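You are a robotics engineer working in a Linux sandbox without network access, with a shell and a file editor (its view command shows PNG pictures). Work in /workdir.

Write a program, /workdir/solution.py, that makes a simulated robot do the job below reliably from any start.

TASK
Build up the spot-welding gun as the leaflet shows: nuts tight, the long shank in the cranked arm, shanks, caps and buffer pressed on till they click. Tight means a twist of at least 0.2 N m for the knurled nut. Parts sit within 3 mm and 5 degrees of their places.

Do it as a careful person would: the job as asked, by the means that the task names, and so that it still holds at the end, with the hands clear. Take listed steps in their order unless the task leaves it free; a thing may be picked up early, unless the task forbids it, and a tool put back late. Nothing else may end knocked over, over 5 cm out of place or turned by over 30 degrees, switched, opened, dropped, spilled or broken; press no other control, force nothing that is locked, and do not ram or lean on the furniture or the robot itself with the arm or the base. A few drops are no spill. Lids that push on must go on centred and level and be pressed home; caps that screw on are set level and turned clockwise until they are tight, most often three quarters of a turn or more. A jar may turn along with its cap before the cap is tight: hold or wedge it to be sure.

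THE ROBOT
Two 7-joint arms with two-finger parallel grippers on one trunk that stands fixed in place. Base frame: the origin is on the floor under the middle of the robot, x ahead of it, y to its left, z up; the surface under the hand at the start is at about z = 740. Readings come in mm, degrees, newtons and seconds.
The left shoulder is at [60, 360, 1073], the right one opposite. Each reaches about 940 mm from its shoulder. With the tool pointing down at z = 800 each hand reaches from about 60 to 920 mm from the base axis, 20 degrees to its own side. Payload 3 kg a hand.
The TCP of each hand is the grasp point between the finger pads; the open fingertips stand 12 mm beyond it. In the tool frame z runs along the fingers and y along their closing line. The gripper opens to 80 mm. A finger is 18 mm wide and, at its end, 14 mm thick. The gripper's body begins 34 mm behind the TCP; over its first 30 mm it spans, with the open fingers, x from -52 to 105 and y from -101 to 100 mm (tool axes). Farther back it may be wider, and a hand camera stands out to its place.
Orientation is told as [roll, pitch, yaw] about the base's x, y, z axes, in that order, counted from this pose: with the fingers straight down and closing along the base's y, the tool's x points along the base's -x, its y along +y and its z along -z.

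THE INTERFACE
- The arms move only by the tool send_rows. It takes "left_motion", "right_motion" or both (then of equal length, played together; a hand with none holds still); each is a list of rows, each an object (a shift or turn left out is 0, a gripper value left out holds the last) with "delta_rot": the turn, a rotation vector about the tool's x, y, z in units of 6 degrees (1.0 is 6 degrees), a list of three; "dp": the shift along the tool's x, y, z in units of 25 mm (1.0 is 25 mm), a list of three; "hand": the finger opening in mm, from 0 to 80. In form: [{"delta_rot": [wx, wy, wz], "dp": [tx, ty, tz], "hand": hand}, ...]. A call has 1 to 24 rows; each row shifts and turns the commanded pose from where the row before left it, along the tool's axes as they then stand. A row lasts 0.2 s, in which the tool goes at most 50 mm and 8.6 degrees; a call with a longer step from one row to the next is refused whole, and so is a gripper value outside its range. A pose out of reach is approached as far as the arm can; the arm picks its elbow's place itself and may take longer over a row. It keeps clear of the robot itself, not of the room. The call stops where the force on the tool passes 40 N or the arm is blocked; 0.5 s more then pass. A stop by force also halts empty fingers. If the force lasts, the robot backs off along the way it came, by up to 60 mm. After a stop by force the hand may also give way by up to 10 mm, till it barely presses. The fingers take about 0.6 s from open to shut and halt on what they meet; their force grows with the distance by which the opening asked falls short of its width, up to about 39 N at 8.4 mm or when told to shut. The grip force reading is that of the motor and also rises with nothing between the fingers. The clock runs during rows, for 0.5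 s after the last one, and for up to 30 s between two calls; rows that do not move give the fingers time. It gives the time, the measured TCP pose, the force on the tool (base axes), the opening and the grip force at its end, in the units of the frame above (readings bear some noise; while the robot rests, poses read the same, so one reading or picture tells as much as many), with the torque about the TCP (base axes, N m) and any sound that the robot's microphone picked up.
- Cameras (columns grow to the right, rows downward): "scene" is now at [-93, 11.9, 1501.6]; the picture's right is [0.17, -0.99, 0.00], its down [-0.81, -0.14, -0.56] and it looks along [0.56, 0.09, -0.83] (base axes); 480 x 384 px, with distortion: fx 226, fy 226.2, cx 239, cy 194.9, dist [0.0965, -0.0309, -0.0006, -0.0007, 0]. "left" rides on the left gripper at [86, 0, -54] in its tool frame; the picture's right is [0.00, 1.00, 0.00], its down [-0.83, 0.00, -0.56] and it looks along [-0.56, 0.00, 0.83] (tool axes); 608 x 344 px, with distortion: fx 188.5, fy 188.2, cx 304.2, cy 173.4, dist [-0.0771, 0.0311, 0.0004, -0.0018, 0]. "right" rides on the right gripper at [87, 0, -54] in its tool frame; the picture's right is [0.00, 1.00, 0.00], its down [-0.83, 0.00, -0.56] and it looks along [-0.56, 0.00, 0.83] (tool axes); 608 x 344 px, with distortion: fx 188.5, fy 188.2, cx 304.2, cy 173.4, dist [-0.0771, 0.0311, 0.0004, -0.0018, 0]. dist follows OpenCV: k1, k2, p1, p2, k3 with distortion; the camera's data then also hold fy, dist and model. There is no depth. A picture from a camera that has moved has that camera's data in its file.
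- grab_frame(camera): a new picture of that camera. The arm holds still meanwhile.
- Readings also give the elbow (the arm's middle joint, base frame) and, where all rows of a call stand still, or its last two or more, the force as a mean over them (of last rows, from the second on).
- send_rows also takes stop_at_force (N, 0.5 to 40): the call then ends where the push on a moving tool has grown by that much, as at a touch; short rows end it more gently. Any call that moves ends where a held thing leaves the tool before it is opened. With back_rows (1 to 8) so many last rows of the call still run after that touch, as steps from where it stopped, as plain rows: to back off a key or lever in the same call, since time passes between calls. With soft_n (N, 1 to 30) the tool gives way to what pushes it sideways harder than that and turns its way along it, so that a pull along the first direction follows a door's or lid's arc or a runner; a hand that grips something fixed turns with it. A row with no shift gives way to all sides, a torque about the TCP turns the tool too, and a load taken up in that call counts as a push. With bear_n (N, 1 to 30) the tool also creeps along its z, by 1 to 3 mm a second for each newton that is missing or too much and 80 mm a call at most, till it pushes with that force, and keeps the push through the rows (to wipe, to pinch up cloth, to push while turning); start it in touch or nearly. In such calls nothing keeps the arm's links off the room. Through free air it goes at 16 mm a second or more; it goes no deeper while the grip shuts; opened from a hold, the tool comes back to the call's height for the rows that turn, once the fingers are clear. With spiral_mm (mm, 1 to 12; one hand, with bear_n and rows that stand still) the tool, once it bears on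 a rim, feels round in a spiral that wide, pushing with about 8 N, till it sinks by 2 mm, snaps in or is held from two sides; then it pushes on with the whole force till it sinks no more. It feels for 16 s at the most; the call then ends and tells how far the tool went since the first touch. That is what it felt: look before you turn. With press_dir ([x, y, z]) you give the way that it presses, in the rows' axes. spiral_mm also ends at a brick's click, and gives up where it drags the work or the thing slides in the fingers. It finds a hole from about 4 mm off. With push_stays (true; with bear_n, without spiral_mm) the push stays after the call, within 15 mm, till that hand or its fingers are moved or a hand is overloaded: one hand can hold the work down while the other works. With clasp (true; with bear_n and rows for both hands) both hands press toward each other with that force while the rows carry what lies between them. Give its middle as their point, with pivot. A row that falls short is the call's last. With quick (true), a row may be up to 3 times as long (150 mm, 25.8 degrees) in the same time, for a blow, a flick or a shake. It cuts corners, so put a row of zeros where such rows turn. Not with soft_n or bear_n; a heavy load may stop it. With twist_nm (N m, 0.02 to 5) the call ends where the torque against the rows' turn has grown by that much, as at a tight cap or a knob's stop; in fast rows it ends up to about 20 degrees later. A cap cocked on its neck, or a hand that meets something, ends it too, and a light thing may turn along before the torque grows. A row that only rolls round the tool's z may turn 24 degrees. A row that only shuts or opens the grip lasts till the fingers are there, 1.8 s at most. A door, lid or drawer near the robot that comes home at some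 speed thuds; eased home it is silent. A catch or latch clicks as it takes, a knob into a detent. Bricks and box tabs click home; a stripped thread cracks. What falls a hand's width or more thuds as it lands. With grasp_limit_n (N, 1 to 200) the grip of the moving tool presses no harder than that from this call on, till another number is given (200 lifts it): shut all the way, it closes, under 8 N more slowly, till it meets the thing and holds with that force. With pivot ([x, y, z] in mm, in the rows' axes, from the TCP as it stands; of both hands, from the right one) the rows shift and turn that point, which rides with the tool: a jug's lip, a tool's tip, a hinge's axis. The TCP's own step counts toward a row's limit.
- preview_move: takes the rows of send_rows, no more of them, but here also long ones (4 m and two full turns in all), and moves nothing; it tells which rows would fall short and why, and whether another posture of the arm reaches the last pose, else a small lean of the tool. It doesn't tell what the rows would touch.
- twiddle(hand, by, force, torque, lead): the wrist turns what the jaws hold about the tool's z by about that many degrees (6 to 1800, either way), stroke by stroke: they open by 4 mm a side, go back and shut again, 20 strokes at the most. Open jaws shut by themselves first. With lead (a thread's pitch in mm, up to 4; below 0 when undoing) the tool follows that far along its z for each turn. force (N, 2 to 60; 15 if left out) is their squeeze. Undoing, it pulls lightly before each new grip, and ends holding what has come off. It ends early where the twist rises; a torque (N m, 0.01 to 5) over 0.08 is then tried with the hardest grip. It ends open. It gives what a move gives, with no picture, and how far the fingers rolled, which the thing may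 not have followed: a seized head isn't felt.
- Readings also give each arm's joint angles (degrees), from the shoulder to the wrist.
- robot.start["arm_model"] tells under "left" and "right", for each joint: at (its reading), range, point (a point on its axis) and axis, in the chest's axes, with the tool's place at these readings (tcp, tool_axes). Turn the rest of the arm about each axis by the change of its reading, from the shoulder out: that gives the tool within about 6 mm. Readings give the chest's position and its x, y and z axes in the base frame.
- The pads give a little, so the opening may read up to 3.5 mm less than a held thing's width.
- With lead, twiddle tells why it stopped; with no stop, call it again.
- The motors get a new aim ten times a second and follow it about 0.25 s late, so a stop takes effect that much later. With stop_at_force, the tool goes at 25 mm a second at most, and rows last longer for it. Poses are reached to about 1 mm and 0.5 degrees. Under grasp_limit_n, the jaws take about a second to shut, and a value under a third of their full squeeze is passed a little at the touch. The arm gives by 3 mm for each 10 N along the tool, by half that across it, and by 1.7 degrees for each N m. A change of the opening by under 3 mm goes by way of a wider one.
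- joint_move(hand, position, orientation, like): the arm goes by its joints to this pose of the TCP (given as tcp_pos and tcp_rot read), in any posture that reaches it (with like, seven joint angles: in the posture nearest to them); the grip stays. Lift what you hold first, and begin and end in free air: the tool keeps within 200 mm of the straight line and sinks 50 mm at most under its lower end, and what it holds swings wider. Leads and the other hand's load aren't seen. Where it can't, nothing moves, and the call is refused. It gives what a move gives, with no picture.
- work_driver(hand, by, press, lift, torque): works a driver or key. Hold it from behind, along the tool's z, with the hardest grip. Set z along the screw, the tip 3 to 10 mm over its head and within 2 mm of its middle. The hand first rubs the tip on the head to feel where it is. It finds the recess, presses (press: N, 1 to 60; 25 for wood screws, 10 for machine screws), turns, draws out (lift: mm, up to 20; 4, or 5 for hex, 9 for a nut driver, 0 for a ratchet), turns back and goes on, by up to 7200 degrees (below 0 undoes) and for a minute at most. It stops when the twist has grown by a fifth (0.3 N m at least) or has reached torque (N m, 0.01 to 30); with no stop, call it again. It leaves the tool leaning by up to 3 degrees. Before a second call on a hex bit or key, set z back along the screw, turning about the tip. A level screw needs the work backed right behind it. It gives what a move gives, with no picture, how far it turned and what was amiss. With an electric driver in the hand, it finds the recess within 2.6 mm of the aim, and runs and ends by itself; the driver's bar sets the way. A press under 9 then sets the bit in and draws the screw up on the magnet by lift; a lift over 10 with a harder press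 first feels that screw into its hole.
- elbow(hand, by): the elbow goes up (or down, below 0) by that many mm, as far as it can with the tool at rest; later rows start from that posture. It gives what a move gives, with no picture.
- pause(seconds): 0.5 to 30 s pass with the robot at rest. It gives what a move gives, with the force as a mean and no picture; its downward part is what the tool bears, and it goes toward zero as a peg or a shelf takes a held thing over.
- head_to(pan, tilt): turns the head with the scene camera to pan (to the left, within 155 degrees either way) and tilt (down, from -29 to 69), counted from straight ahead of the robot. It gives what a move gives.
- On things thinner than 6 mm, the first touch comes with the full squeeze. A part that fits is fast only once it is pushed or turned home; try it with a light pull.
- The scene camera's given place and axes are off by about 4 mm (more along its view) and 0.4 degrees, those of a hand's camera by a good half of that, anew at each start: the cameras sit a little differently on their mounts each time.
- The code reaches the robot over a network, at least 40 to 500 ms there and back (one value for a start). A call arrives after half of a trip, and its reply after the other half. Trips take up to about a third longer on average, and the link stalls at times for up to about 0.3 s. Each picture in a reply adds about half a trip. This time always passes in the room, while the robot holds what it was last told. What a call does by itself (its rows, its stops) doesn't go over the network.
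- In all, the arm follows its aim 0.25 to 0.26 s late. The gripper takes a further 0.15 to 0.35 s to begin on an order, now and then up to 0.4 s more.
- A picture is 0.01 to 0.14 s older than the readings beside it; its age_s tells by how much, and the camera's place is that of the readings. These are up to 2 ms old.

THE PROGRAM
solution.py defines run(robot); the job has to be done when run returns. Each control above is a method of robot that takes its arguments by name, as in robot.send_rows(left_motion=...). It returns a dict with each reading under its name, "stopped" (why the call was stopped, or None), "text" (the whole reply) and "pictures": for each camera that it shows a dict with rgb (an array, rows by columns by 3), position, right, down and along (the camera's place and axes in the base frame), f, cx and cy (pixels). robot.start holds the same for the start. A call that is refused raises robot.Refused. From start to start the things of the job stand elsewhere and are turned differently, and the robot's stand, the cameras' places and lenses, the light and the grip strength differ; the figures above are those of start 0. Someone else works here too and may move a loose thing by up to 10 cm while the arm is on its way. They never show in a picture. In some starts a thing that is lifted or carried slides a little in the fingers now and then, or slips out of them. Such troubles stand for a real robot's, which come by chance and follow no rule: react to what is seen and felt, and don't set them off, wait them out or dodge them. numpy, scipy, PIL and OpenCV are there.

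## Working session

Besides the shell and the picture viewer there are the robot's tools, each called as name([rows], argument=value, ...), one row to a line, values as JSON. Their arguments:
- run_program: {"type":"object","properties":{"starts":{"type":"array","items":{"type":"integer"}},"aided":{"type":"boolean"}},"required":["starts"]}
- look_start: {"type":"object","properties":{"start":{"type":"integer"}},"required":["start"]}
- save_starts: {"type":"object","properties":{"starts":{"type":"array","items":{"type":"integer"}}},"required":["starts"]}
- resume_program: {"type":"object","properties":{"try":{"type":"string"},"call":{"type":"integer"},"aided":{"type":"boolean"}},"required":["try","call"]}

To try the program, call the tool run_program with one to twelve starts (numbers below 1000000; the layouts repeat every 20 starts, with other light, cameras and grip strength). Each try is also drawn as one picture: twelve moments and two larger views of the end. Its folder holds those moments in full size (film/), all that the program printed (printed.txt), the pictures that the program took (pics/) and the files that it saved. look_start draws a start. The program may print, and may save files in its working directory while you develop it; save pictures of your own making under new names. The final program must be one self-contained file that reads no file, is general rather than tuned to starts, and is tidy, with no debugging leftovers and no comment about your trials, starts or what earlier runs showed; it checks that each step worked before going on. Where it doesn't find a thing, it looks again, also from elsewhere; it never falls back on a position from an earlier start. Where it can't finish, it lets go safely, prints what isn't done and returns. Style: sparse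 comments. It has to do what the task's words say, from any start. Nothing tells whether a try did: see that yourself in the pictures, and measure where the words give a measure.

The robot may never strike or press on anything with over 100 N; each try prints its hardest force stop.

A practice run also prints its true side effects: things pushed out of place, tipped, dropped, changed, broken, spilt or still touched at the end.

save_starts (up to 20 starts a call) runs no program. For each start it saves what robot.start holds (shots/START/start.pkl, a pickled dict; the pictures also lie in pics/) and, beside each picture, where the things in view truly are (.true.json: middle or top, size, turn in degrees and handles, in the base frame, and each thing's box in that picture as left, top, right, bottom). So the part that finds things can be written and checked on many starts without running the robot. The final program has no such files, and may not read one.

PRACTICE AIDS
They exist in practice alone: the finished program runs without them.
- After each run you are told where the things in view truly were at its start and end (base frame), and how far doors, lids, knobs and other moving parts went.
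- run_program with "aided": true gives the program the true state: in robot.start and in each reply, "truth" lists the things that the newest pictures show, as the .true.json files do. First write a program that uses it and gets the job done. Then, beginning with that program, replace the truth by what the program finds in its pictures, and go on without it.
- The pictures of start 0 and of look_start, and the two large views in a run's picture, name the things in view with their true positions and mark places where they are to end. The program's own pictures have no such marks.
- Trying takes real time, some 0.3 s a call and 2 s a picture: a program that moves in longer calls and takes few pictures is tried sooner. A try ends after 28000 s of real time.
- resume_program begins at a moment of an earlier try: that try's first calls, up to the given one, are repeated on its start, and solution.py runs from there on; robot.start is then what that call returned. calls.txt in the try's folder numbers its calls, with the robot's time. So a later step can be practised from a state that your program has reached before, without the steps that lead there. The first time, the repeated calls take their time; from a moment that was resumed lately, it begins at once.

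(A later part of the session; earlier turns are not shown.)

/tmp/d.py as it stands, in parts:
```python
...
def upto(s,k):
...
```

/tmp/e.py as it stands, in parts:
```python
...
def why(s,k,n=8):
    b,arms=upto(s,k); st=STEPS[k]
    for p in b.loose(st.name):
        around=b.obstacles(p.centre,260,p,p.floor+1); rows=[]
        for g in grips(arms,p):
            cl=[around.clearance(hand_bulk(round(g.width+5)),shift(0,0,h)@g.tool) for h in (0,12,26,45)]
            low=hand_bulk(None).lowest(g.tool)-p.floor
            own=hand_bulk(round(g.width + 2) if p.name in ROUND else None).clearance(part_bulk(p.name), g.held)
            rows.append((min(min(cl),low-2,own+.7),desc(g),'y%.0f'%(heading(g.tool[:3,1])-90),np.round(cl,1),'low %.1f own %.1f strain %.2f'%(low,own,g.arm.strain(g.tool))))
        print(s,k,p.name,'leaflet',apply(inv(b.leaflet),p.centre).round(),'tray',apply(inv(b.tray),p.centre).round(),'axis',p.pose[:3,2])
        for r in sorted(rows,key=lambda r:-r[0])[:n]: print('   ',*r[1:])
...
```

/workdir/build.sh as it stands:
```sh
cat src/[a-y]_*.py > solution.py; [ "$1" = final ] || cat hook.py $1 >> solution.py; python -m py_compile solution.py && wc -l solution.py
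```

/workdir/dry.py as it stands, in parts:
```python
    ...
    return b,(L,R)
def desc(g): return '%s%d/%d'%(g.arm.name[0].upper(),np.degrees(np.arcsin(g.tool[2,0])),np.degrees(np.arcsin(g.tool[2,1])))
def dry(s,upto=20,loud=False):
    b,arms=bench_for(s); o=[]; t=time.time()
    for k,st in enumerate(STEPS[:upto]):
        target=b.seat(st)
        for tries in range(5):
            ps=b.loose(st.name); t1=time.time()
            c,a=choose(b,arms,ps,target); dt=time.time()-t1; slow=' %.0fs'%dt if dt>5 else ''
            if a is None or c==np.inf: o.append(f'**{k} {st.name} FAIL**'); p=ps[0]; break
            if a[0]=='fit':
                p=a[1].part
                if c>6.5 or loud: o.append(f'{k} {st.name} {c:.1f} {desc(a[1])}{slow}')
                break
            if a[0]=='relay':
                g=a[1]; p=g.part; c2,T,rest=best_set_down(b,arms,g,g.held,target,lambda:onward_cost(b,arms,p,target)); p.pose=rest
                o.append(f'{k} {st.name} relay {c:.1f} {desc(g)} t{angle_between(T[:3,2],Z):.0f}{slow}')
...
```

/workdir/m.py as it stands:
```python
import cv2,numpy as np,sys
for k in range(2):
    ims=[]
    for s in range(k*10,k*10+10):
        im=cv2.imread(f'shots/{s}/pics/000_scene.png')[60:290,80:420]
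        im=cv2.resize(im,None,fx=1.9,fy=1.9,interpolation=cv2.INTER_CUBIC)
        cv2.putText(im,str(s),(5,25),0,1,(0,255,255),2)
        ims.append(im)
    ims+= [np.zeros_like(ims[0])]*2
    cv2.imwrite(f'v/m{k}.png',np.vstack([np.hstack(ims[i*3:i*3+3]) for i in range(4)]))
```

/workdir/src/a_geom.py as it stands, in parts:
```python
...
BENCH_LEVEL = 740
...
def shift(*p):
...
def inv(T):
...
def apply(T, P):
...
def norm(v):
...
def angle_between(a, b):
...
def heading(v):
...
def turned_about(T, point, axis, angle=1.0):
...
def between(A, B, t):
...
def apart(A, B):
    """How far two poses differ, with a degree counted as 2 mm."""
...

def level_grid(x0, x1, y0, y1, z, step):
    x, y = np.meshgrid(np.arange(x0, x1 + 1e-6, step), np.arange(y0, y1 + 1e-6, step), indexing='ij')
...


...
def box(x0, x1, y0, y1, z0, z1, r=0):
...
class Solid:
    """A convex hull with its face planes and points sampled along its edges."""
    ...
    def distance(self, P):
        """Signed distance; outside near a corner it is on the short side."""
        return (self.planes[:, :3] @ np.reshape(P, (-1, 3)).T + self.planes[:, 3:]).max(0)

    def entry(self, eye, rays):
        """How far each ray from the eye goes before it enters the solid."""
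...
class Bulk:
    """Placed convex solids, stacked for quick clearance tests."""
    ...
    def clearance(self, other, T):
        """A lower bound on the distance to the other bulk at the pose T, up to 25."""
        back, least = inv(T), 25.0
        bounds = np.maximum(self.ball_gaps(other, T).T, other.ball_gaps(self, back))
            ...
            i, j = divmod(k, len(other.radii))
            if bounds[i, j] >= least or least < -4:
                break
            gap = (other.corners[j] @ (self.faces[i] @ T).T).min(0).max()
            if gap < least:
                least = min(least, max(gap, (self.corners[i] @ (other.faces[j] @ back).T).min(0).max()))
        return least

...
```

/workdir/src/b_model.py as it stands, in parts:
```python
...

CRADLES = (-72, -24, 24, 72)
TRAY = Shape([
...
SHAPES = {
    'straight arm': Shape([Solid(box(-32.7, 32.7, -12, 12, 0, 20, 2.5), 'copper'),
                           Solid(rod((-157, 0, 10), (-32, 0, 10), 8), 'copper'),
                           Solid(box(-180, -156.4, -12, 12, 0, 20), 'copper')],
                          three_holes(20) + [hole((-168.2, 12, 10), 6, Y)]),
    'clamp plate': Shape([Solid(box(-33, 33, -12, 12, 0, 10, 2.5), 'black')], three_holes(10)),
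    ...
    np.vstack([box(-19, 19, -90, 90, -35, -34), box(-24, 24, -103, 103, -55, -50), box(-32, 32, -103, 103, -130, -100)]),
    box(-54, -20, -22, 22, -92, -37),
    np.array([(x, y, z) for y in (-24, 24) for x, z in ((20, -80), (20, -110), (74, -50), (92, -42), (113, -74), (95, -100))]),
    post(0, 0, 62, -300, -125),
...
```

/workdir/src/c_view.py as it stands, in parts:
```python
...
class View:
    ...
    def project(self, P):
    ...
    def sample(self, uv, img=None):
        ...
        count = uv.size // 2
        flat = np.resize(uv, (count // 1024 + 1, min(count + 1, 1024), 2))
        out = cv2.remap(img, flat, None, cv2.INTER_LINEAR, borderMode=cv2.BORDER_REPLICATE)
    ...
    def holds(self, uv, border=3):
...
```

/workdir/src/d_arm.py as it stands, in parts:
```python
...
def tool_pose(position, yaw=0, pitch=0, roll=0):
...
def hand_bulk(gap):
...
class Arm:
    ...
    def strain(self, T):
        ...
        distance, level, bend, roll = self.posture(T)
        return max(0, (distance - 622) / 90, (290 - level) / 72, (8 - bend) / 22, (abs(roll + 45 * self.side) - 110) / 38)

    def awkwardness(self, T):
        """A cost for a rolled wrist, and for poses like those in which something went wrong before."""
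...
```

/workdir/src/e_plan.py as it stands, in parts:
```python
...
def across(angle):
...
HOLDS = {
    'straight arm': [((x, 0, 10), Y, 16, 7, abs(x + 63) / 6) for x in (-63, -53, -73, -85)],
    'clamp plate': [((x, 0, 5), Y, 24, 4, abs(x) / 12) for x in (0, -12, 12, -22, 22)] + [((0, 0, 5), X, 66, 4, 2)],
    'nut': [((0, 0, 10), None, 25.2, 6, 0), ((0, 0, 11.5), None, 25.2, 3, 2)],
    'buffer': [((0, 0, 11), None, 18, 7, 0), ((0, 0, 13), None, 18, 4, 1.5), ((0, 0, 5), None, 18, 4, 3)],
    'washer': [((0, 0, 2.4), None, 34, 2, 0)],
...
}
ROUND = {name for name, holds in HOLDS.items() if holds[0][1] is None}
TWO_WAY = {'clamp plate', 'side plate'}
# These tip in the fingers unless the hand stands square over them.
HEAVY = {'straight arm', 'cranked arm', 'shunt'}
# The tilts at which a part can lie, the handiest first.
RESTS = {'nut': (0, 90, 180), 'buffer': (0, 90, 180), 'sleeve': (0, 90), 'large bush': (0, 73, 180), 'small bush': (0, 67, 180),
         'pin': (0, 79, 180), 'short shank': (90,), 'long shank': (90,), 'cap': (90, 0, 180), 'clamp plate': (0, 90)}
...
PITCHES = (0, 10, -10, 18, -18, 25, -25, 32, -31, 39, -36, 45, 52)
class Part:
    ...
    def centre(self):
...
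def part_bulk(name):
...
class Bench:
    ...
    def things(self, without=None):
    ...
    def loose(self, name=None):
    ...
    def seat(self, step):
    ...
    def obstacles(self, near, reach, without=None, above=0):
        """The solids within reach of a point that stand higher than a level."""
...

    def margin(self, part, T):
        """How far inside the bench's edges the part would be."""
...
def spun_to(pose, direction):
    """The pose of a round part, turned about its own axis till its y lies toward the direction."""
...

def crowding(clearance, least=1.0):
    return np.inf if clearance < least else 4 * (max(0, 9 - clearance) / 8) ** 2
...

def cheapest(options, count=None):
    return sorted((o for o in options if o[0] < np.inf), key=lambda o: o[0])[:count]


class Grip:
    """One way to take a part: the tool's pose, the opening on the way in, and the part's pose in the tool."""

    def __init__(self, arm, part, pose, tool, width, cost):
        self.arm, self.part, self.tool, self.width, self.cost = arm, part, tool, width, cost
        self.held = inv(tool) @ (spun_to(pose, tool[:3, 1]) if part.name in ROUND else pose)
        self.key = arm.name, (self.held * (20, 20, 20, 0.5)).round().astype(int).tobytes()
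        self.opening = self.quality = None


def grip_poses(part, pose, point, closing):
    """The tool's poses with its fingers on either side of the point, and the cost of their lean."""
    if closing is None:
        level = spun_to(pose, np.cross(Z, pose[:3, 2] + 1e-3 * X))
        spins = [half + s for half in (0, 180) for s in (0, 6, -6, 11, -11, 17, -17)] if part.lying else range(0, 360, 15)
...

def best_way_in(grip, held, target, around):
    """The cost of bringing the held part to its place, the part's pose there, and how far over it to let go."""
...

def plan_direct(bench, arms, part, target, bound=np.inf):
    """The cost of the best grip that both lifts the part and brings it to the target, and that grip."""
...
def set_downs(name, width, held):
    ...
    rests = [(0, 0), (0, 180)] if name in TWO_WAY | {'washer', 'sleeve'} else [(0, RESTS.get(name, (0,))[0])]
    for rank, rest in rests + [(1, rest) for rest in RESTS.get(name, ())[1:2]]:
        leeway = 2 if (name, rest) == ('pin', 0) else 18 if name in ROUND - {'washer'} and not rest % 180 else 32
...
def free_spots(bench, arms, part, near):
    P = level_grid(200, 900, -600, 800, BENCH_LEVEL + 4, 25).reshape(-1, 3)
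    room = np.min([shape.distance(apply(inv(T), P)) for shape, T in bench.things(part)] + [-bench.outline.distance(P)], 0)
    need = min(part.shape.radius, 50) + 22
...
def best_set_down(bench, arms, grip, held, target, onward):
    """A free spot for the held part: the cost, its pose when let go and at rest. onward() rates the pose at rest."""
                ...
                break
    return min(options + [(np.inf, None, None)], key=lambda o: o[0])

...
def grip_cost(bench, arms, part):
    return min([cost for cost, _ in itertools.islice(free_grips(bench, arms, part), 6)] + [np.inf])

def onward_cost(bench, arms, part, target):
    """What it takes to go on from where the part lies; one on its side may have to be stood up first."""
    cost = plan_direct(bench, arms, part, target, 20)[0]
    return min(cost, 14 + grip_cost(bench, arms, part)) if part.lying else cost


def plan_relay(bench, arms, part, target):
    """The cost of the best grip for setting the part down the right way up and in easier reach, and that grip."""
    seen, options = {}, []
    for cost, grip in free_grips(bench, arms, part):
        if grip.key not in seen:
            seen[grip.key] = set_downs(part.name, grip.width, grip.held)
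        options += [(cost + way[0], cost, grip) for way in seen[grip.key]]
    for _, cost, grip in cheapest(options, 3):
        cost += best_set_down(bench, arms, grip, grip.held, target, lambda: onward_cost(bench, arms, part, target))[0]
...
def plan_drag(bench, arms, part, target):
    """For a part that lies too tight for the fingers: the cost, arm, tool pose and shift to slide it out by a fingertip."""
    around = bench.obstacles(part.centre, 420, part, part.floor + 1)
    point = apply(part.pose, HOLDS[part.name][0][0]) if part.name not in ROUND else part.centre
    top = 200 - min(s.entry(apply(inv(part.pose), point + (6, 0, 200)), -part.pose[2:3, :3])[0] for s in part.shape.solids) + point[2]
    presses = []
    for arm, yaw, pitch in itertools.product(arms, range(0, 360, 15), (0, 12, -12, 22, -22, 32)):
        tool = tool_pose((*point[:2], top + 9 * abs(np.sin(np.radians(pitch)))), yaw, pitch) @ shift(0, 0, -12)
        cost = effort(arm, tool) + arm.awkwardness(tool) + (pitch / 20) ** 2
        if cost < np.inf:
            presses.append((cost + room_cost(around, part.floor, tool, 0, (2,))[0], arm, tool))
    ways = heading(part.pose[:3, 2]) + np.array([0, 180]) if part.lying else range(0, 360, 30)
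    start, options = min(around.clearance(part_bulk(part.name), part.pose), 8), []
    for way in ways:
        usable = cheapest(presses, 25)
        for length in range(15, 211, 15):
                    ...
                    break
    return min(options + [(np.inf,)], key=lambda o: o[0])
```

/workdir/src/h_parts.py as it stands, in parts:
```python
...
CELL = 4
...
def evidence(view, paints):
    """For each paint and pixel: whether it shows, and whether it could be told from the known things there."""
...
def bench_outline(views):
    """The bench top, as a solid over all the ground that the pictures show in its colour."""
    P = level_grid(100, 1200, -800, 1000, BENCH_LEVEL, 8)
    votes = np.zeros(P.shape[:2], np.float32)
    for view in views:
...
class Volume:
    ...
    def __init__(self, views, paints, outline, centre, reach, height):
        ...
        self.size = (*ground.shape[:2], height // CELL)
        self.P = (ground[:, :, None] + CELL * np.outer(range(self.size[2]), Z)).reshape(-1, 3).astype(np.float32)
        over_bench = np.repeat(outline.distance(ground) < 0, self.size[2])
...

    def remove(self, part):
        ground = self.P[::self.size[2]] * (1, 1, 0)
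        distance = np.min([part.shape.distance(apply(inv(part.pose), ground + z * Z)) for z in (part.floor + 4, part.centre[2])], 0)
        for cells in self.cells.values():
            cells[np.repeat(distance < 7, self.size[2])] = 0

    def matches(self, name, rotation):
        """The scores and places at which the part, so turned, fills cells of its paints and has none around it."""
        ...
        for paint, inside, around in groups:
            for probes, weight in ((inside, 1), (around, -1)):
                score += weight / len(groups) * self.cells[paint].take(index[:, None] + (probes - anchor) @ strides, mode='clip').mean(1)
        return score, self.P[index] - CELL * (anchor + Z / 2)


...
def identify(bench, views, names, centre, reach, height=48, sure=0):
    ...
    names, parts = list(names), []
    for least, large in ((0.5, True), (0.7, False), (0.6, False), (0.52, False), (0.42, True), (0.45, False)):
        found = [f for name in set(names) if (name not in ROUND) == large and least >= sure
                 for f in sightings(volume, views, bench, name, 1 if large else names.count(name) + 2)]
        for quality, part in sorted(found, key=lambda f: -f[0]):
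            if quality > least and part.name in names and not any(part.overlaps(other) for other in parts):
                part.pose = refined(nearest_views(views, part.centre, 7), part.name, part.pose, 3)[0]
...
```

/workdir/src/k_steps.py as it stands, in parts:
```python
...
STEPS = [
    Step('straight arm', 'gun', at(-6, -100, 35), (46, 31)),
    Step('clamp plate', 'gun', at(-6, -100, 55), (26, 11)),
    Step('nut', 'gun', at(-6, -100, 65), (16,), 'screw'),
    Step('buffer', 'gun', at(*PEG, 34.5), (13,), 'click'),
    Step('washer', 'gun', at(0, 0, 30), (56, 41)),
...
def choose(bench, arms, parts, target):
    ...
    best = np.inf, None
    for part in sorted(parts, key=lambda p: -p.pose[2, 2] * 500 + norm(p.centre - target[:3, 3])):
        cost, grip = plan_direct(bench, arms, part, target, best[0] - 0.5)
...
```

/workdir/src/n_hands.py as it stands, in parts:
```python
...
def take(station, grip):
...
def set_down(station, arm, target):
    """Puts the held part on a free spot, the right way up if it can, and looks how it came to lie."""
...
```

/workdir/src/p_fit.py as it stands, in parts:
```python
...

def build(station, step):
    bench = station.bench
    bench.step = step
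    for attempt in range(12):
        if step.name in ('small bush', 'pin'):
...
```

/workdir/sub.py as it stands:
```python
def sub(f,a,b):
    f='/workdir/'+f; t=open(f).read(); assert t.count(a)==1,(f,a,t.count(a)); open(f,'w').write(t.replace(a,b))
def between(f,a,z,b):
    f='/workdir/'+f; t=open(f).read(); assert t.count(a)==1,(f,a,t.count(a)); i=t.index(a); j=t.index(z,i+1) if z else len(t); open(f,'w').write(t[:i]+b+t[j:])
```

View /workdir/v/a.png

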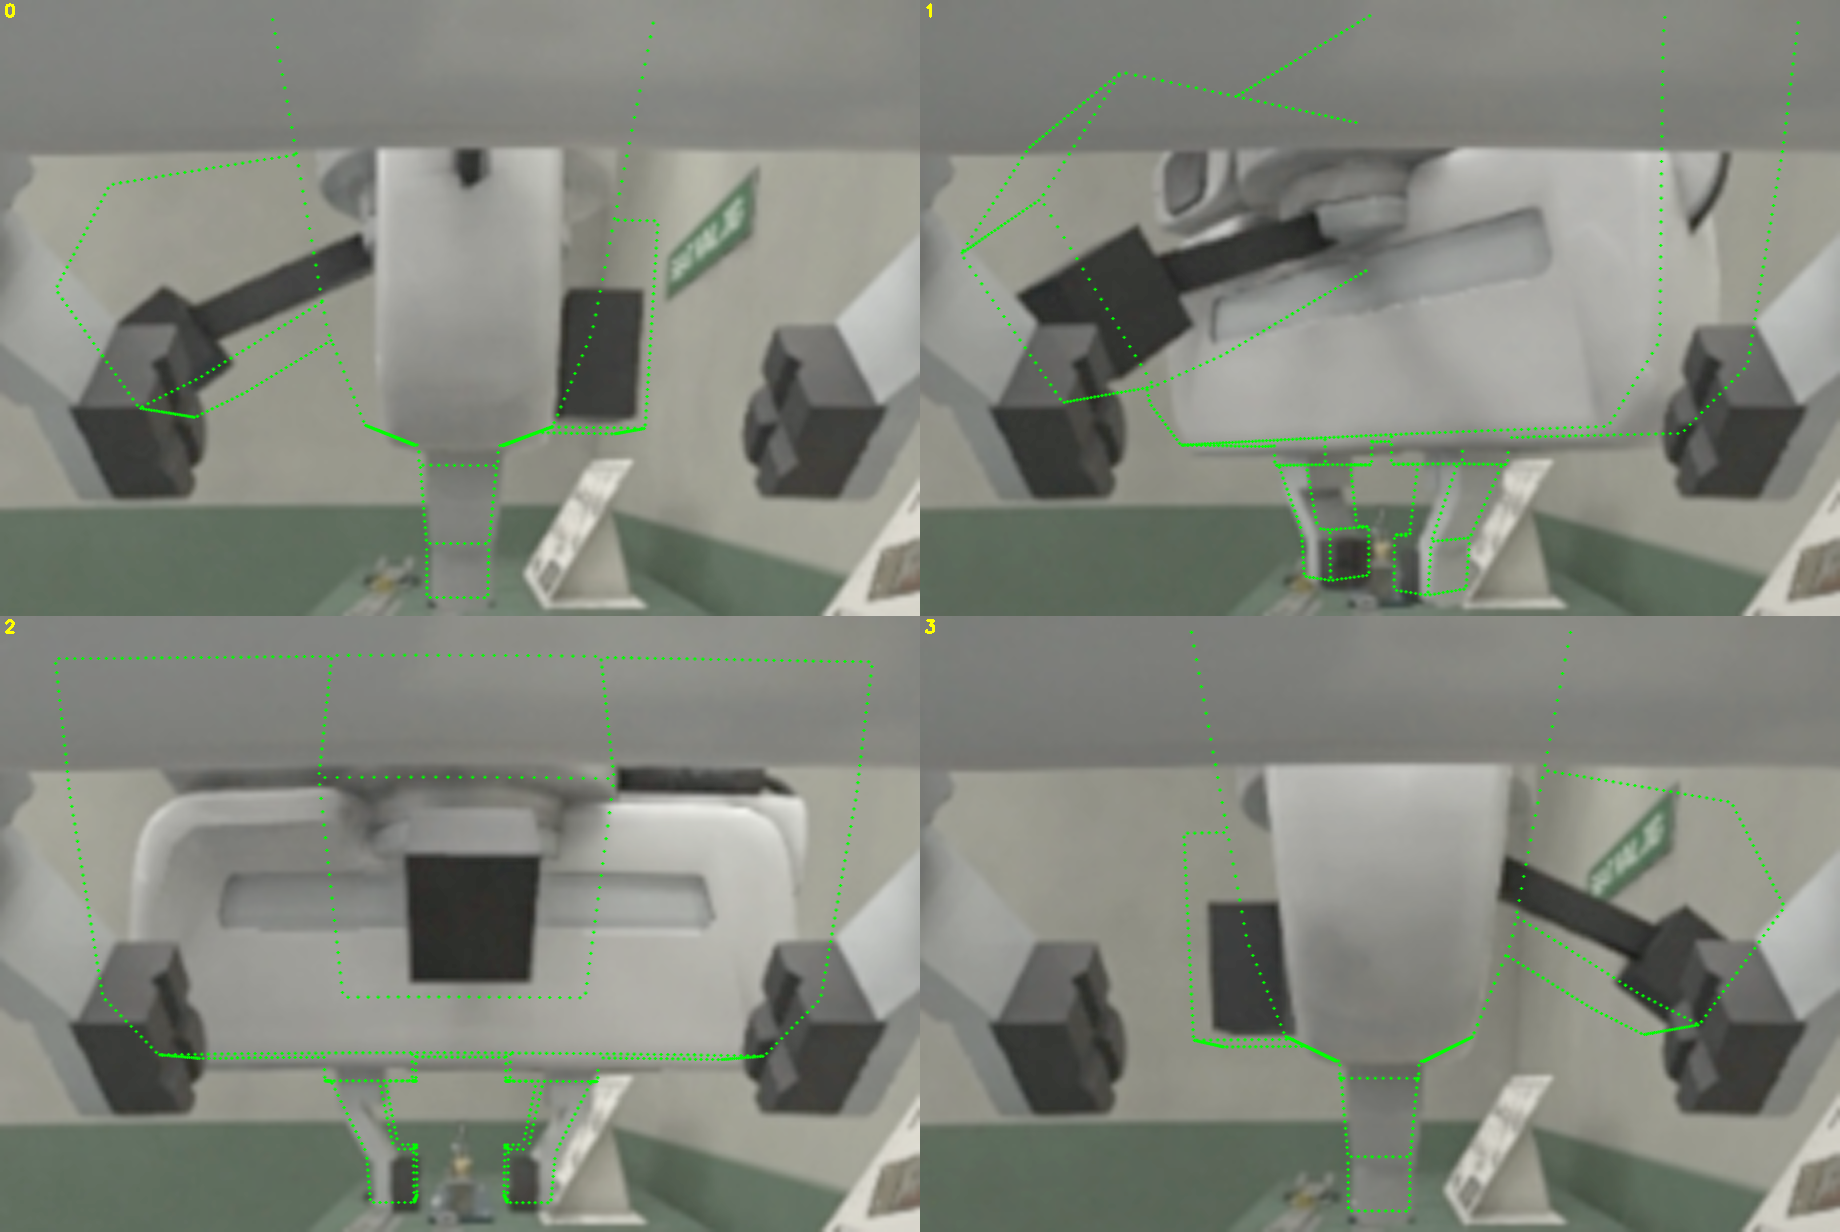

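```bash
cd /workdir && cat > /tmp/h.py <<'EOF'
from sub import *
sub('src/b_model.py',"box(-54, -20, -22, 22, -92, -37)","box(-52.5, -20, -17, 17, -78, -40)")
sub('src/b_model.py',"for y in (-24, 24) for x, z in ((20, -80), (20, -110), (74, -50), (92, -42), (113, -74), (95, -100))","for y in (-16, 16) for x, z in ((20, -84), (20, -106), (74, -58), (96, -45), (112, -68), (92, -86))")
sub('src/d_arm.py',"(distance - 622) / 90","(distance - 622) / 93")
sub('/../tmp/e.py',"for p in b.loose(st.name):","for p in [p for p in b.loose(st.name) if grip_cost(b,arms,p)>4]:")
EOF
python /tmp/h.py; OMP_NUM_THREADS=1 python /tmp/e.py 7:5:5 7:8:4 7:2:4 18:2:6 18:3:4 13:1:4 19:16:3
```

```text
7 5 sleeve leaflet [ 29. -52.  10.] tray [-249.  137.   10.] axis [0.98 0.18 0.  ]
    L-9/-10 y10 [ 1.3  6.1 12.4 21. ] low 31.6 own 1.3 strain 0.98
    L-17/-5 y10 [-4.5 -0.7  7.3 18.7] low 29.1 own 1.3 strain 0.84
    L-17/-5 y10 [-7.3  1.1 10.6 21.5] low 29.1 own 1.3 strain 0.88
    L-9/-5 y10 [-9.4 -3.9  2.6 13.1] low 37.5 own 1.3 strain 0.94
    L9/6 y-170 [-9.4 -3.9  2.6 13.1] low 37.5 own 1.3 strain 0.94
7 8 small bush leaflet [182. -71.   7.] tray [-95. 126.   7.] axis [0. 0. 1.]
    R-25/0 y30 [ 2.1  8.9 11.3 14.5] low 19.5 own 1.1 strain 0.98
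    R24/0 y-150 [ 2.1  8.9 11.3 14.5] low 33.3 own 1.1 strain 0.98
    R45/0 y-120 [ 1.1 13.1 16.8 25. ] low 8.8 own 1.1 strain 0.97
    R-31/0 y30 [ 0.3 11.1 11.4 13.8] low 8.0 own 1.1 strain 0.87
7 2 nut leaflet [264. -24.   7.] tray [-15. 177.   8.] axis [0. 0. 1.]
    R38/0 y-180 [12.  15.2 22.1 25. ] low 13.7 own 1.0 strain 0.99
    R45/0 y-180 [ 6.5 15.  18.5 25. ] low 6.7 own 1.0 strain 0.93
    R38/0 y-180 [13.  16.3 23.8 25. ] low 16.5 own 1.0 strain 0.97
    R45/0 y-180 [ 7.6 15.2 19.9 25. ] low 9.0 own 1.0 strain 0.92
18 2 nut leaflet [ 112. -279.    8.] tray [-250.  -97.    8.] axis [0.12 0.03 0.99]
    R44/1 y-183 [-0.5  4.7  8.5  9.9] low 9.4 own 1.0 strain 0.46
    R38/1 y-183 [-0.9  4.3  8.1  9.5] low 16.9 own 1.0 strain 0.37
    R44/1 y-183 [-1.1  3.5  7.9  9.3] low 7.1 own 1.0 strain 0.47
    R31/1 y-183 [-1.2  4.   7.8  9.1] low 25.6 own 1.0 strain 0.23
    L9/1 y-183 [-1.4  3.   7.6  9. ] low 48.6 own 1.0 strain 0.30
    R9/1 y-183 [-1.4  3.   7.6  9. ] low 48.6 own 1.0 strain 0.00
18 3 buffer leaflet [ 410. -111.    9.] tray [ 24. 108.   9.] axis [-0.03 -1.    0.05]
    R9/-10 y-93 [ 0.  12.  19.7 25. ] low 31.5 own 1.1 strain 0.72
    R9/-10 y-93 [ 0. 12. 20. 25.] low 31.5 own 1.1 strain 0.71
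    R0/10 y87 [ 0.  12.  17.2 25. ] low 33.9 own 1.1 strain 0.00
    R9/10 y87 [ 0.  12.  17.2 25. ] low 31.5 own 1.1 strain 0.00
13 1 clamp plate leaflet [-131. -275.    5.] tray [-499.  -85.    5.] axis [0. 0. 1.]
    L31/0 y62 [-2.7  3.5 -4.  -1.9] low 21.7 own 25.0 strain 0.00
    L-31/0 y-118 [-2.3  3.2 -4.  -2.1] low 4.8 own 25.0 strain 0.00
    R18/0 y-208 [-4.1  6.9  6.9 20.2] low 36.7 own 25.0 strain 0.86
    R-18/0 y-28 [-4.1  6.9  6.9 20.2] low 28.0 own 25.0 strain 0.86
19 16 short shank leaflet [  93. -283.   16.] tray [-72. -64.  16.] axis [ 0.99 -0.13  0.  ]
    L0/-11 y-188 [ 0.1 11.9 22.4 25. ] low 33.6 own 1.1 strain 0.26
    R0/-11 y-188 [ 0.1 11.9 22.4 25. ] low 33.6 own 1.1 strain 0.52
    L0/11 y-7 [ 0.1 11.9 22.4 25. ] low 33.6 own 1.1 strain 0.26
```

```bash
cd /workdir && cat > /tmp/h.py <<'EOF'
from sub import *
sub('src/a_geom.py',"def level_grid(",'''def cheapest(options, count=None):
    return sorted((o for o in options if o[0] < np.inf), key=lambda o: o[0])[:count]


def least(*options):
    return min(options, key=lambda o: o[0])


def climb(cost, start, vary, rounds):
    """Keeps each random change that lowers the cost; the changes get smaller as it goes."""
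    best, chance = (cost(start), start), np.random.default_rng(0)
    for scale in np.linspace(1, 0.25, rounds):
        other = vary(best[1], scale * chance.normal(size=6))
        best = least(best, (cost(other), other))
    return best


def level_grid(''')
sub('src/a_geom.py',"back, least = inv(T), 25.0","back, nearest = inv(T), 25.0")
sub('src/a_geom.py',"if bounds[i, j] >= least or least < -4:","if bounds[i, j] >= nearest or nearest < -4:")
sub('src/a_geom.py',"""            if gap < least:
                least = min(least, max(gap, (self.corners[i] @ (other.faces[j] @ back).T).min(0).max()))
        return least""","""            if gap < nearest:
                nearest = min(nearest, max(gap, (self.corners[i] @ (other.faces[j] @ back).T).min(0).max()))
        return nearest""")
sub('src/h_parts.py',"for least, large in","for needed, large in")
sub('src/h_parts.py',"and least >= sure","and needed >= sure")
sub('src/h_parts.py',"quality > least","quality > needed")
f='src/e_plan.py'
sub(f,"""ROUND = {name for name, holds in HOLDS.items() if holds[0][1] is None}
""","""ROUND = {name for name, holds in HOLDS.items() if holds[0][1] is None}
# One that lies on its side can also be taken by its two ends.
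for _name in ROUND - {'washer'}:
    _length = SHAPES[_name].points[:, 2].max()
    HOLDS[_name].append(((0, 0, _length / 2), Z, _length, 4, 3))
""")
sub(f,"""    def margin(self, part, T):""","""    def covered(self, part):
        \"\"\"Whether something overhangs the part, so that it cannot be lifted straight up.\"\"\"
        floor = part.floor
        over = [(s, T) for shape, T in self.things(part) for s in shape.solids
                if norm(apply(T, s.centre) - part.centre) < 50 + part.shape.radius + s.radius and apply(T, s.points)[:, 2].min() > floor + 4]
        return bool(over) and min(Bulk(over).clearance(part_bulk(part.name), shift(0, 0, h) @ part.pose) for h in (8, 20, 32, 45)) < -2.5

    def margin(self, part, T):""")
between(f,"def crowding(","def best_way_in(",'''def crowding(clearance, needed=1.0):
    return np.inf if clearance < needed else 4 * (max(0, 9 - clearance) / 8) ** 2


def effort(arm, T):
    strain = arm.strain(T)
    return np.inf if strain > 1 else 2 * strain ** 2 + 2 * strain ** 6


def fingertip_drop(tool, width):
    """How far the lowest corner of the fingers lies below the middle of their ends."""
    return 9 * abs(tool[2, 0]) + (width / 2 + 18) * abs(tool[2, 1])


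class Grip:
    """One way to take a part: the tool's pose, the opening on the way in, and the part's pose in the tool."""

    def __init__(self, arm, part, pose, hold, tool):
        self.arm, self.part, self.pose, self.hold, self.tool = arm, part, pose, hold, tool
        point, _, self.width, past, cost = hold
        self.cost, self.opening, self.quality = np.inf, None, None
        aside, _, ahead = (apply(pose, point) - tool[:3, 3]) @ tool[:3, :3]
        pitch, roll = np.degrees(np.arcsin(tool[2, :2]))
        lowest = tool[2, 3] + 12 * tool[2, 2] - fingertip_drop(tool, self.width)
        if abs(aside) < 5 and (2 if part.lying else -1) < 12 - ahead < past + 0.01 and lowest > part.floor + 0.69 and abs(roll) < 35:
            skew = min(angle_between(tool[:3, 2], -pose[:3, 2]) / 3, 4) if part.name in HEAVY else 0
            self.cost = (cost + skew + (pitch / 28) ** 2 + 0.3 * (pitch < -1) + abs(roll) / 8 + (aside / 4) ** 2
                         + (past - 12 + ahead) / 4 + effort(arm, tool))
            if self.cost < np.inf:
                self.cost += arm.awkwardness(tool)

    @functools.cached_property
    def held(self):
        return inv(self.tool) @ (self.pose if self.hold[1] is not None else spun_to(self.pose, self.tool[:3, 1]))

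    @property
    def key(self):
        return self.arm.name, (self.held * (20, 20, 20, 0.5)).round().astype(int).tobytes()

    def varied(self, v):
        point = apply(self.pose, self.hold[0])
        tool = turned_about(self.tool, point, self.tool[:3, 1], 4 * v[0]) @ shift(2 * v[1], 0, v[2])
        if self.hold[1] is None:
            tool = turned_about(tool, point, self.pose[:3, 2], 4 * v[3])
        return Grip(self.arm, self.part, self.pose, self.hold, tool)


def grip_poses(part, pose, point, closing):
    """The tool's poses with its fingers on either side of the point."""
    if closing is None:
        level = spun_to(pose, np.cross(Z, pose[:3, 2] + 1e-3 * X))
        spins = [half + s for half in (0, 180) for s in (0, 6, -6, 11, -11, 17, -17)] if part.lying else range(0, 360, 15)
        lines = [level[:3, :3] @ across(90 + spin) for spin in spins]
    else:
        lines = [side * pose[:3, :3] @ closing for side in (1, -1)]
    return [tool_pose(point, heading(line) - 90, pitch, np.degrees(np.arcsin(line[2])))
            for line in lines if abs(line[2]) < 0.57 for pitch in PITCHES]


def grips(bench, arms, part):
    """The grips within reach, the handiest first."""
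    poses, floor, found = [part.pose], part.floor, []
    if part.name == 'sleeve' and part.lying:
        poses.append(turned_about(part.pose, part.centre, Z, 180))
    for pose, hold in itertools.product([] if bench.covered(part) else poses, HOLDS[part.name]):
        point, closing, width, past, _ = hold
        for tool in grip_poses(part, pose, apply(pose, point), closing):
            depth = min(past, (tool[2, 3] - floor - 0.7 - fingertip_drop(tool, width)) / -tool[2, 2])
            found += [Grip(arm, part, pose, hold, tool @ shift(0, 0, depth - 12)) for arm in arms]
    return sorted((g for g in found if g.cost < np.inf), key=lambda g: g.cost)


def hand_room(around, tool, gap, needed=1):
    """The hand's clearance at the pose and on its way down to it."""
    room = 25
    for height in (0, 12, 26, 45):
        if room >= needed:
            room = min(room, around.clearance(hand_bulk(round(gap)), shift(0, 0, height) @ tool))
    return room


def room_cost(around, floor, tool, width, slack):
    """The cost of the hand's nearness to other things, and the widest safe opening."""
    best = np.inf, width + slack[-1]
    if hand_bulk(None).lowest(tool) > floor + 3:
        for extra in slack:
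            cost = crowding(hand_room(around, tool, width + extra)) + (slack[0] - extra) / 6
            best = min(best, (cost, width + extra))
            if cost < 0.5:
                break
    return best


def fouls_part(grip):
    hand = hand_bulk(round(grip.width + 2) if grip.part.name in ROUND else None)
    return hand.clearance(part_bulk(grip.part.name), grip.held) < 0.3


def grip_room(around, grip):
    if fouls_part(grip):
        return np.inf
    cost, grip.opening = room_cost(around, grip.part.floor, grip.tool, grip.width, (14, 9, 5))
    return cost


def surroundings(bench, part):
    return bench.obstacles(part.centre, 260, part, part.floor + 1)


def with_eased(bench, part, options):
    """The grips, and with them the most promising ones shifted and leaned into what room there is."""
    around, starts = surroundings(bench, part), []

    def tightness(grip):
        if grip.cost == np.inf or hand_bulk(None).lowest(grip.tool) < part.floor + 3 or fouls_part(grip):
            return np.inf
        return grip.cost + 2 * crowding(hand_room(around, grip.tool, grip.width + 6, -4), -np.inf)

    for _, grip in cheapest((tightness(g), g) for g in options):
        if len(starts) < 10 and all(g.arm is not grip.arm or apart(g.tool, grip.tool) > 35 for g in starts):
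            starts.append(grip)
    return sorted(options + [climb(tightness, g, Grip.varied, 120)[1] for g in starts], key=lambda g: g.cost)


def free_grips(bench, part, options):
    """The grips that have room, with their costs."""
    around = surroundings(bench, part)
    for grip in options:
        cost = grip.cost + grip_room(around, grip)
        if cost < np.inf:
            yield cost, grip


''')
between(f,"def plan_direct(","LEANS =",'''def plan_direct(bench, part, options, target, bound=np.inf):
    """The cost of the best grip that both lifts the part and brings it to the target, and that grip."""
    here, there = surroundings(bench, part), bench.obstacles(target[:3, 3], 330, part)
    ways, best = {}, (bound, None)
    for grip in options:
        if grip.cost >= best[0]:
            break
        if grip.key not in ways:
            ways[grip.key] = best_way_in(grip, grip.held, target, there)[0]
        if grip.cost + ways[grip.key] < best[0]:
            best = least(best, (grip.cost + ways[grip.key] + grip_room(here, grip), grip))
    return best if best[1] else (np.inf, None)


''')
sub(f,"rests + [(1, rest) for rest in RESTS.get(name, ())[1:2]]","rests + list(enumerate(RESTS.get(name, ())))[1:]")
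sub(f,"itertools.islice(free_grips(bench, arms, part), 6)","itertools.islice(free_grips(bench, part, grips(bench, arms, part)), 6)")
sub(f,"""one on its side may have to be stood up first.\"\"\"
    cost = plan_direct(bench, arms, part, target, 20)[0]
    return min(cost, 14 + grip_cost(bench, arms, part)) if part.lying else cost""","""a round one may have to be turned over first.\"\"\"
    cost = plan_direct(bench, part, grips(bench, arms, part), target, 20)[0]
    return min(cost, 14 + grip_cost(bench, arms, part)) if part.name in ROUND and part.pose[2, 2] < 0.8 else cost""")
sub(f,"def plan_relay(bench, arms, part, target):","def plan_relay(bench, arms, part, options, target):")
sub(f,"""    seen, options = {}, []
    for cost, grip in free_grips(bench, arms, part):""","""    seen, plans = {}, []
    for cost, grip in free_grips(bench, part, options):""")
sub(f,"""        options += [(cost + way[0], cost, grip) for way in seen[grip.key]]
    for _, cost, grip in cheapest(options, 3):""","""        plans += [(cost + way[0], cost, grip) for way in seen[grip.key]]
    for _, cost, grip in cheapest(plans, 3):""")
sub(f,"return min(options + [(np.inf, None, None)], key=lambda o: o[0])","return least((np.inf, None, None), *options)")
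sub(f,"return min(options + [(np.inf,)], key=lambda o: o[0])","return least((np.inf,), *options)")
between(f,"    point = apply(part.pose, HOLDS[part.name][0][0]) if","    ways = heading(",'''    presses = []
    for rank, point in enumerate([part.shape.centre] if part.name in ROUND else [hold[0] for hold in HOLDS[part.name][:5]]):
        over = apply(part.pose, point) + 200 * Z
        top = over[2] - min(s.entry(apply(inv(part.pose), over), -part.pose[2:3, :3])[0] for s in part.shape.solids)
        for arm, yaw, pitch in itertools.product(arms, range(0, 360, 15), (0, 12, -12, 22, -22, 32)):
            tool = tool_pose((*over[:2], top + 9 * abs(np.sin(np.radians(pitch)))), yaw, pitch) @ shift(0, 0, -12)
            cost = effort(arm, tool) + arm.awkwardness(tool) + (pitch / 20) ** 2 + rank / 2
            if cost < np.inf:
                presses.append((cost + room_cost(around, part.floor, tool, 0, (2,))[0], arm, tool))
''')
between('src/k_steps.py',"    for part in sorted(parts","",'''    options = {part: grips(bench, arms, part) for part in parts}
    for part in sorted(parts, key=lambda p: -p.pose[2, 2] * 500 + norm(p.centre - target[:3, 3])):
        cost, grip = plan_direct(bench, part, options[part], target, best[0] - 0.5)
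        best = least(best, (cost, ('fit', grip)))
    for part in parts:
        if best[0] > 5:
            options[part] = with_eased(bench, part, options[part])
            cost, grip = plan_direct(bench, part, options[part], target, best[0])
            best = least(best, (cost, ('fit', grip)))
        if best[0] > 9:
            cost, grip = plan_relay(bench, arms, part, options[part], target)
            best = least(best, (cost + 4, ('relay', grip)))
        if best[0] > 9 and (part.lying or part.name not in ROUND) and grip_cost(bench, arms, part) > 6:
            cost, *drag = plan_drag(bench, arms, part, target)
            best = least(best, (cost + 6 + 9 * part.lying, ('drag', part, *drag)))
    return best
''')
sub('dry.py',"def desc(g): return '%s%d/%d'%(","def desc(g): return 'E'*(g.hold[1] is Z)+'%s%d/%d'%(")
EOF
python /tmp/h.py; grep -n "least" src/*.py | grep -v "least(" ; export OMP_NUM_THREADS=1; (python dry.py 7 2 13 19 4 5 > /tmp/d1.out 2>&1 &  python dry.py 18 3 15 6 8 > /tmp/d2.out 2>&1; wait); cat /tmp/d1.out /tmp/d2.out
```

```text
7 74s 5 sleeve relay 32.5 L-10/-9 t90 15s | 5 sleeve 8.2 L45/0 | 8 small bush 10.6 L-27/0 7s | 9 pin 7.0 L14/0 | 13 shunt drag 10.5 l [-78, -45] 6s | 15 nut relay 11.6 R40/0 t2
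2 83s 7 large bush relay 39.1 L-3/0 t180 12s | 7 large bush relay 37.3 R51/0 t94 13s | 7 large bush relay 9.5 L31/0 t5 11s | 10 side plate drag 7.5 r [-60, 0] 9s
13 37s 1 clamp plate drag 10.4 l [-90, 0] 6s | 10 side plate drag 7.5 r [-60, 0] 13s
19 35s 1 clamp plate drag 8.8 l [-60, 0] | 10 side plate drag 7.3 l [-60, 0] 12s | 16 short shank 7.4 L1/11
4 24s 1 clamp plate drag 9.0 l [52, 30] 6s | 6 cranked arm 10.0 L24/0
5 38s 6 cranked arm 7.8 L9/0 | 7 large bush relay 9.3 L31/0 t5 11s | 10 side plate drag 7.2 l [-15, 26]
18 114s 3 buffer relay 28.4 ER0/-3 t90 16s | 3 buffer relay 8.8 L-31/0 t13 9s | 10 side plate drag 7.0 l [-52, 30] 12s
3 63s 6 cranked arm 7.6 L9/0 | 7 large bush relay 35.7 R-36/0 t94 14s | 7 large bush relay 12.5 L17/10 t17 15s
15 16s 6 cranked arm 8.3 R-10/0
6 54s 3 buffer relay 25.1 R12/9 t90 14s | 10 side plate drag 7.2 l [-52, 30] 11s | 15 nut 6.8 R45/0
8 60s 3 buffer 8.4 L31/0 | 7 large bush drag 17.5 r [92, -77] 16s | 7 large bush relay 7.5 L-17/0 t3 10s | 10 side plate drag 7.4 l [-60, 0] 11s
```

```bash
cd /workdir && export OMP_NUM_THREADS=1; cat > /tmp/h.py <<'EOF'
from sub import *
between('src/h_parts.py',"        self.P = (ground[:, :, None]","    def remove(",'''        ground = ground.reshape(-1, 3).astype(np.float32)
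        self.P = (ground[:, None] + CELL * np.outer(range(self.size[2]), Z).astype(np.float32)).reshape(-1, 3)
        over_bench = outline.distance(ground) < 0
        doubt, weight = np.zeros((2, len(paints), len(self.P)), np.float32)
        for view in views:
            shows, telling = (maps.transpose(2, 0, 1).copy() for maps in evidence(view, paints))
            for columns in np.array_split(np.flatnonzero(over_bench & (norm(ground - view.eye) < 420)), 12):
                index = (columns[:, None] * self.size[2] + np.arange(self.size[2])).ravel()
                uv, distance = view.project(self.P[index]), norm(self.P[index] - view.eye)
                ok = view.holds(uv) & (distance < np.minimum(view.sample(uv, view.depth) + 2, 400))
                index, uv, nearness = index[ok], uv[ok], (200 / distance[ok]) ** 2
                for k in range(len(paints)):
                    w = view.sample(uv, telling[k]) * nearness
                    doubt[k, index] += w * (1 - view.sample(uv, shows[k]))
                    weight[k, index] += w
        self.cells = {paint: np.exp(-3 * d / (w + 1e-3)) * w / (w + 0.1) for paint, d, w in zip(paints, doubt, weight)}

''')
sub('src/c_view.py',"flat = np.resize(uv, (count // 1024 + 1, min(count + 1, 1024), 2))","flat = np.resize(uv, (count // 1024 + 1, min(count + 1, 1024), 2))")
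between('src/h_parts.py',"    P = level_grid(100, 1200, -800","    votes =","    P = level_grid(100, 1200, -800, 1000, BENCH_LEVEL, 8)\n")
EOF
python /tmp/h.py; python /tmp/m.py & cat > /tmp/g.py <<'EOF'
import sys; sys.path.insert(0,'/workdir'); sys.path.insert(0,'/tmp')
from d import *
for s in (9,10):
    b,arms=upto(s,0)
    now=[(p,grip_cost(b,arms,p)) for p in b.loose('nut')]
    b,arms=upto(s,15); T=b.seat(STEPS[15]); q=b.loose('nut')[0]
    for p,c in now:
        q.pose=p.pose; G=grips(b,arms,q)
        print(s,p.centre.round(),apply(inv(b.gun),p.centre).round(),'%.1f -> %.1f'%(c,grip_cost(b,arms,q)),b.covered(q),len(G),plan_direct(b,q,G,T)[0])
EOF
python /tmp/g.py; wait
```

```text
9 [364.   5. 747.] [  85. -183.    8.] 0.0 -> 0.0 False 869 0.327022621052051
9 [ 667. -164.  747.] [254. 120.   8.] 0.0 -> 0.0 False 681 0.41030975590602137
9 [ 661. -356.  747.] [446. 114.   7.] 0.0 -> 0.0 False 474 0.3984425429008784
9 [316. -79. 747.] [ 169. -230.    8.] 0.0 -> 0.0 False 839 0.2830992993154336
9 [461. 281. 747.] [-191.  -85.    8.] 0.0 -> inf True 0 inf
10 [562. 419. 748.] [-179.  -85.    7.] 2.1 -> inf True 0 inf
10 [411.  13. 748.] [ 228. -236.    8.] 0.0 -> 0.0 False 878 0.2823920439249134
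10 [550.  51. 748.] [189. -97.   7.] 1.2 -> 0.5 False 942 1.1562969182325844
10 [459.  76. 748.] [ 164. -188.    8.] 0.0 -> 0.0 False 926 0.29787061911323964
10 [ 467. -219.  747.] [ 459. -180.    7.] 0.0 -> 0.0 False 829 0.2956981444401139
import [87, 87] 2s
fixtures [128, 185] 3s
views [146, 185] 3s
outline [156, 185] 4s
identify 20 [212, 299] 32s
review [250, 378] 44s
```

```bash
cd /workdir && export OMP_NUM_THREADS=1; cat > /tmp/h.py <<'EOF'
from sub import *
f='src/e_plan.py'
sub(f,"""    def covered(self, part):
        \"\"\"Whether something overhangs the part, so that it cannot be lifted straight up.\"\"\"
        floor = part.floor
        over = [(s, T) for shape, T in self.things(part) for s in shape.solids
                if norm(apply(T, s.centre) - part.centre) < 50 + part.shape.radius + s.radius and apply(T, s.points)[:, 2].min() > floor + 4]
        return bool(over) and min(Bulk(over).clearance(part_bulk(part.name), shift(0, 0, h) @ part.pose) for h in (8, 20, 32, 45)) < -2.5
""","""    def headroom(self, part, things=None):
        \"\"\"How well the part clears what overhangs it when it is lifted straight up.\"\"\"
        floor, reach = part.floor, 50 + part.shape.radius
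        over = [(s, T) for shape, T in things or self.things(part) for s in shape.solids
                if norm(apply(T, s.centre) - part.centre) < reach + s.radius and apply(T, s.points)[:, 2].min() > floor + 4]
        return min(Bulk(over).clearance(part_bulk(part.name), shift(0, 0, h) @ part.pose) for h in (8, 20, 32, 45)) if over else 25
""")
sub(f,"[] if bench.covered(part) else poses","poses if bench.headroom(part) > -2.5 else []")
sub(f,"for shape, T in bench.things(part)] + [-bench.outline.distance(P)], 0)","for shape, T in bench.things(part) + [(GUN_SPACE, bench.gun)]]\n                  + [-bench.outline.distance(P)], 0)")
sub('src/b_model.py',"CRADLES = (","GUN_SPACE = Solid(box(-195, 170, -122, 87, 0, 90), edges=False)\n\nCRADLES = (")
sub('src/p_fit.py',"def build(station, step):\n    bench = station.bench\n    bench.step = step\n",'''def clear_ground(station, step):
    """Moves away the loose parts that would come to lie under the part of this step."""
    bench = station.bench
    coming, target = [(SHAPES[step.name], bench.seat(step))], bench.gun @ shift(0, 0, 100)
    for _ in range(5):
        under = [part for part in bench.loose() if part.name != step.name and bench.headroom(part, coming) < 4]
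        _, grip = least((np.inf, None), *(plan_relay(bench, station.arms, p, grips(bench, station.arms, p), target) for p in under))
        if grip is None:
            break
        if take(station, grip):
            set_down(station, grip.arm, target)


def build(station, step):
    bench = station.bench
    bench.step = step
    if step.name in HEAVY:
        clear_ground(station, step)
''')
sub('dry.py',"        target=b.seat(st)\n",'''        target=b.seat(st)
        for p in b.loose():
            if st.name in HEAVY and p.name!=st.name and b.headroom(p,[(SHAPES[st.name],target)])<4:
                tg=b.gun@shift(0,0,100); c,g=plan_relay(b,arms,p,grips(b,arms,p),tg)
                o.append(f'{k} early {p.name} {c:.1f}')
                if g: p.pose=best_set_down(b,arms,g,g.held,tg,lambda:onward_cost(b,arms,p,tg))[2]
''')
sub('src/h_parts.py',"""        ground = self.P[::self.size[2]] * (1, 1, 0)
        distance = np.min([part.shape.distance(apply(inv(part.pose), ground + z * Z)) for z in (part.floor + 4, part.centre[2])], 0)
        for cells in self.cells.values():
            cells[np.repeat(distance < 7, self.size[2])] = 0
""","""        ground = self.P[::self.size[2]] * (1, 1, 0)
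        near = np.flatnonzero(norm((ground - part.centre)[:, :2]) < part.shape.radius + 8)
        distance = np.min([part.shape.distance(apply(inv(part.pose), ground[near] + z * Z)) for z in (part.floor + 4, part.centre[2])], 0)
        for cells in self.cells.values():
            cells.reshape(len(ground), -1)[near[distance < 7]] = 0
""")
sub('src/h_parts.py',"over_bench = outline.distance(ground) < 0","over_bench = np.concatenate([outline.distance(rows) < 0 for rows in np.array_split(ground, 20)])")
sub('src/a_geom.py',"""        return (self.planes[:, :3] @ np.reshape(P, (-1, 3)).T + self.planes[:, 3:]).max(0)""","""        return (self.planes[:, :3] @ np.reshape(P, (-1, 3)).T + self.planes[:, 3:]).max(0)""")
sub('src/h_parts.py',"""            for probes, weight in ((inside, 1), (around, -1)):
                score += weight / len(groups) * self.cells[paint].take(index[:, None] + (probes - anchor) @ strides, mode='clip').mean(1)
""","""            for probes, weight in ((inside, 1), (around, -1)):
                offsets = (probes - anchor) @ strides
                score += weight / len(groups) / len(probes) * sum(self.cells[paint].take(index + k, mode='clip') for k in offsets)
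""")
EOF
python /tmp/h.py; python /tmp/m.py & python dry.py 9 10 13; wait
```

```text
import [87, 87] 2s
fixtures [128, 185] 3s
views [145, 185] 3s
outline [156, 185] 4s
identify 20 [226, 263] 31s
review [250, 299] 41s
9 45s 0 early nut 0.4 | 10 side plate drag 8.1 r [-78, 45] 14s | 16 short shank 6.5 L0/10
10 56s 0 early nut 0.1 | 7 large bush relay 5.7 R0/0 t0 9s | 10 side plate drag 7.9 r [-60, 0] 12s | 13 shunt drag 7.1 l [30, 52] 6s
13 30s 0 early clamp plate 2.1 | 10 side plate drag 7.5 r [-60, 0] 12s
```

```bash
cd /workdir && export OMP_NUM_THREADS=1; sh build.sh; (python fake.py 10 drop=4 slide=6 > /tmp/f0.out 2>&1 & python fake.py 13 move=2 drop=16 > /tmp/f1.out 2>&1; wait); cat /tmp/f0.out /tmp/f1.out; python lg.py f1 | cut -c1-180 | head -70
```

```text
2333 solution.py
FAULT drop
Stopped: the washer is nowhere to be seen. Not fitted: washer, sleeve, cranked arm, large bush, small bush, pin, side plate, nut, nut, shunt, nut, nut, short shank, long shank, cap, cap.
fitted 4
Stopped: the clamp plate is nowhere to be seen. Not fitted: clamp plate, nut, buffer, washer, sleeve, cranked arm, large bush, small bush, pin, side plate, nut, nut, shunt, nut, nut, short shank, long shank, cap, cap.
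fitted 1
== f10
SURVEY gun [647.1 240.2 739.8] missing [] cpu 56
STEP 0 straight arm t76.6 pic20
 !set_down
 !search nut [450.1 -150.0 746.5]
 !review 3 last p25 forgot [] found ['nut [449.9 -150.1 746.9] t0'] missing []
STEP 4 washer t396.6 pic42
 !travel failed left [646.9 240.2 862.6] [678.1 -8.7 875.0] left
 !bring failed gap 0
 !search washer [678.1 -8.7 775.0]
 !review 3 last p47 forgot [] found [] missing ['washer']
 !review 8 last p52 forgot [] found [] missing ['washer']
 !review 26 last p70 forgot [] found [] missing ['washer']
 !review 44 last p88 forgot [] found [] missing ['washer']
 !search washer [611.8 -76.7 739.8]
 !review 3 last p91 forgot [] found [] missing ['washer']
 !review 8 last p96 forgot [] found [] missing ['washer']
 !review 26 last p114 forgot [] found [] missing ['washer']
 !review 44 last p132 forgot [] found [] missing ['washer']
END calls 445 pics 132 sim 716.6 real 226 cpu 225 MB 349
== f13
SURVEY gun [646.1 90.2 739.7] missing [] cpu 56
STEP 0 straight arm t72.0 pic20
 !set_down
 !search clamp plate [449.9 -300.0 744.3]
 !review 3 last p25 forgot [] found [] missing ['clamp plate']
 !review 8 last p30 forgot [] found [] missing ['clamp plate']
 !review 26 last p48 forgot [] found [] missing ['clamp plate']
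 !review 44 last p66 forgot [] found [] missing ['clamp plate']
STEP 1 clamp plate t298.6 pic71
 !search clamp plate [611.0 -227.0 739.7]
 !review 3 last p74 forgot [] found [] missing ['clamp plate']
 !review 8 last p79 forgot [] found [] missing ['clamp plate']
 !review 26 last p97 forgot [] found [] missing ['clamp plate']
 !review 44 last p115 forgot [] found [] missing ['clamp plate']
END calls 285 pics 115 sim 446.6 real 207 cpu 207 MB 450
```

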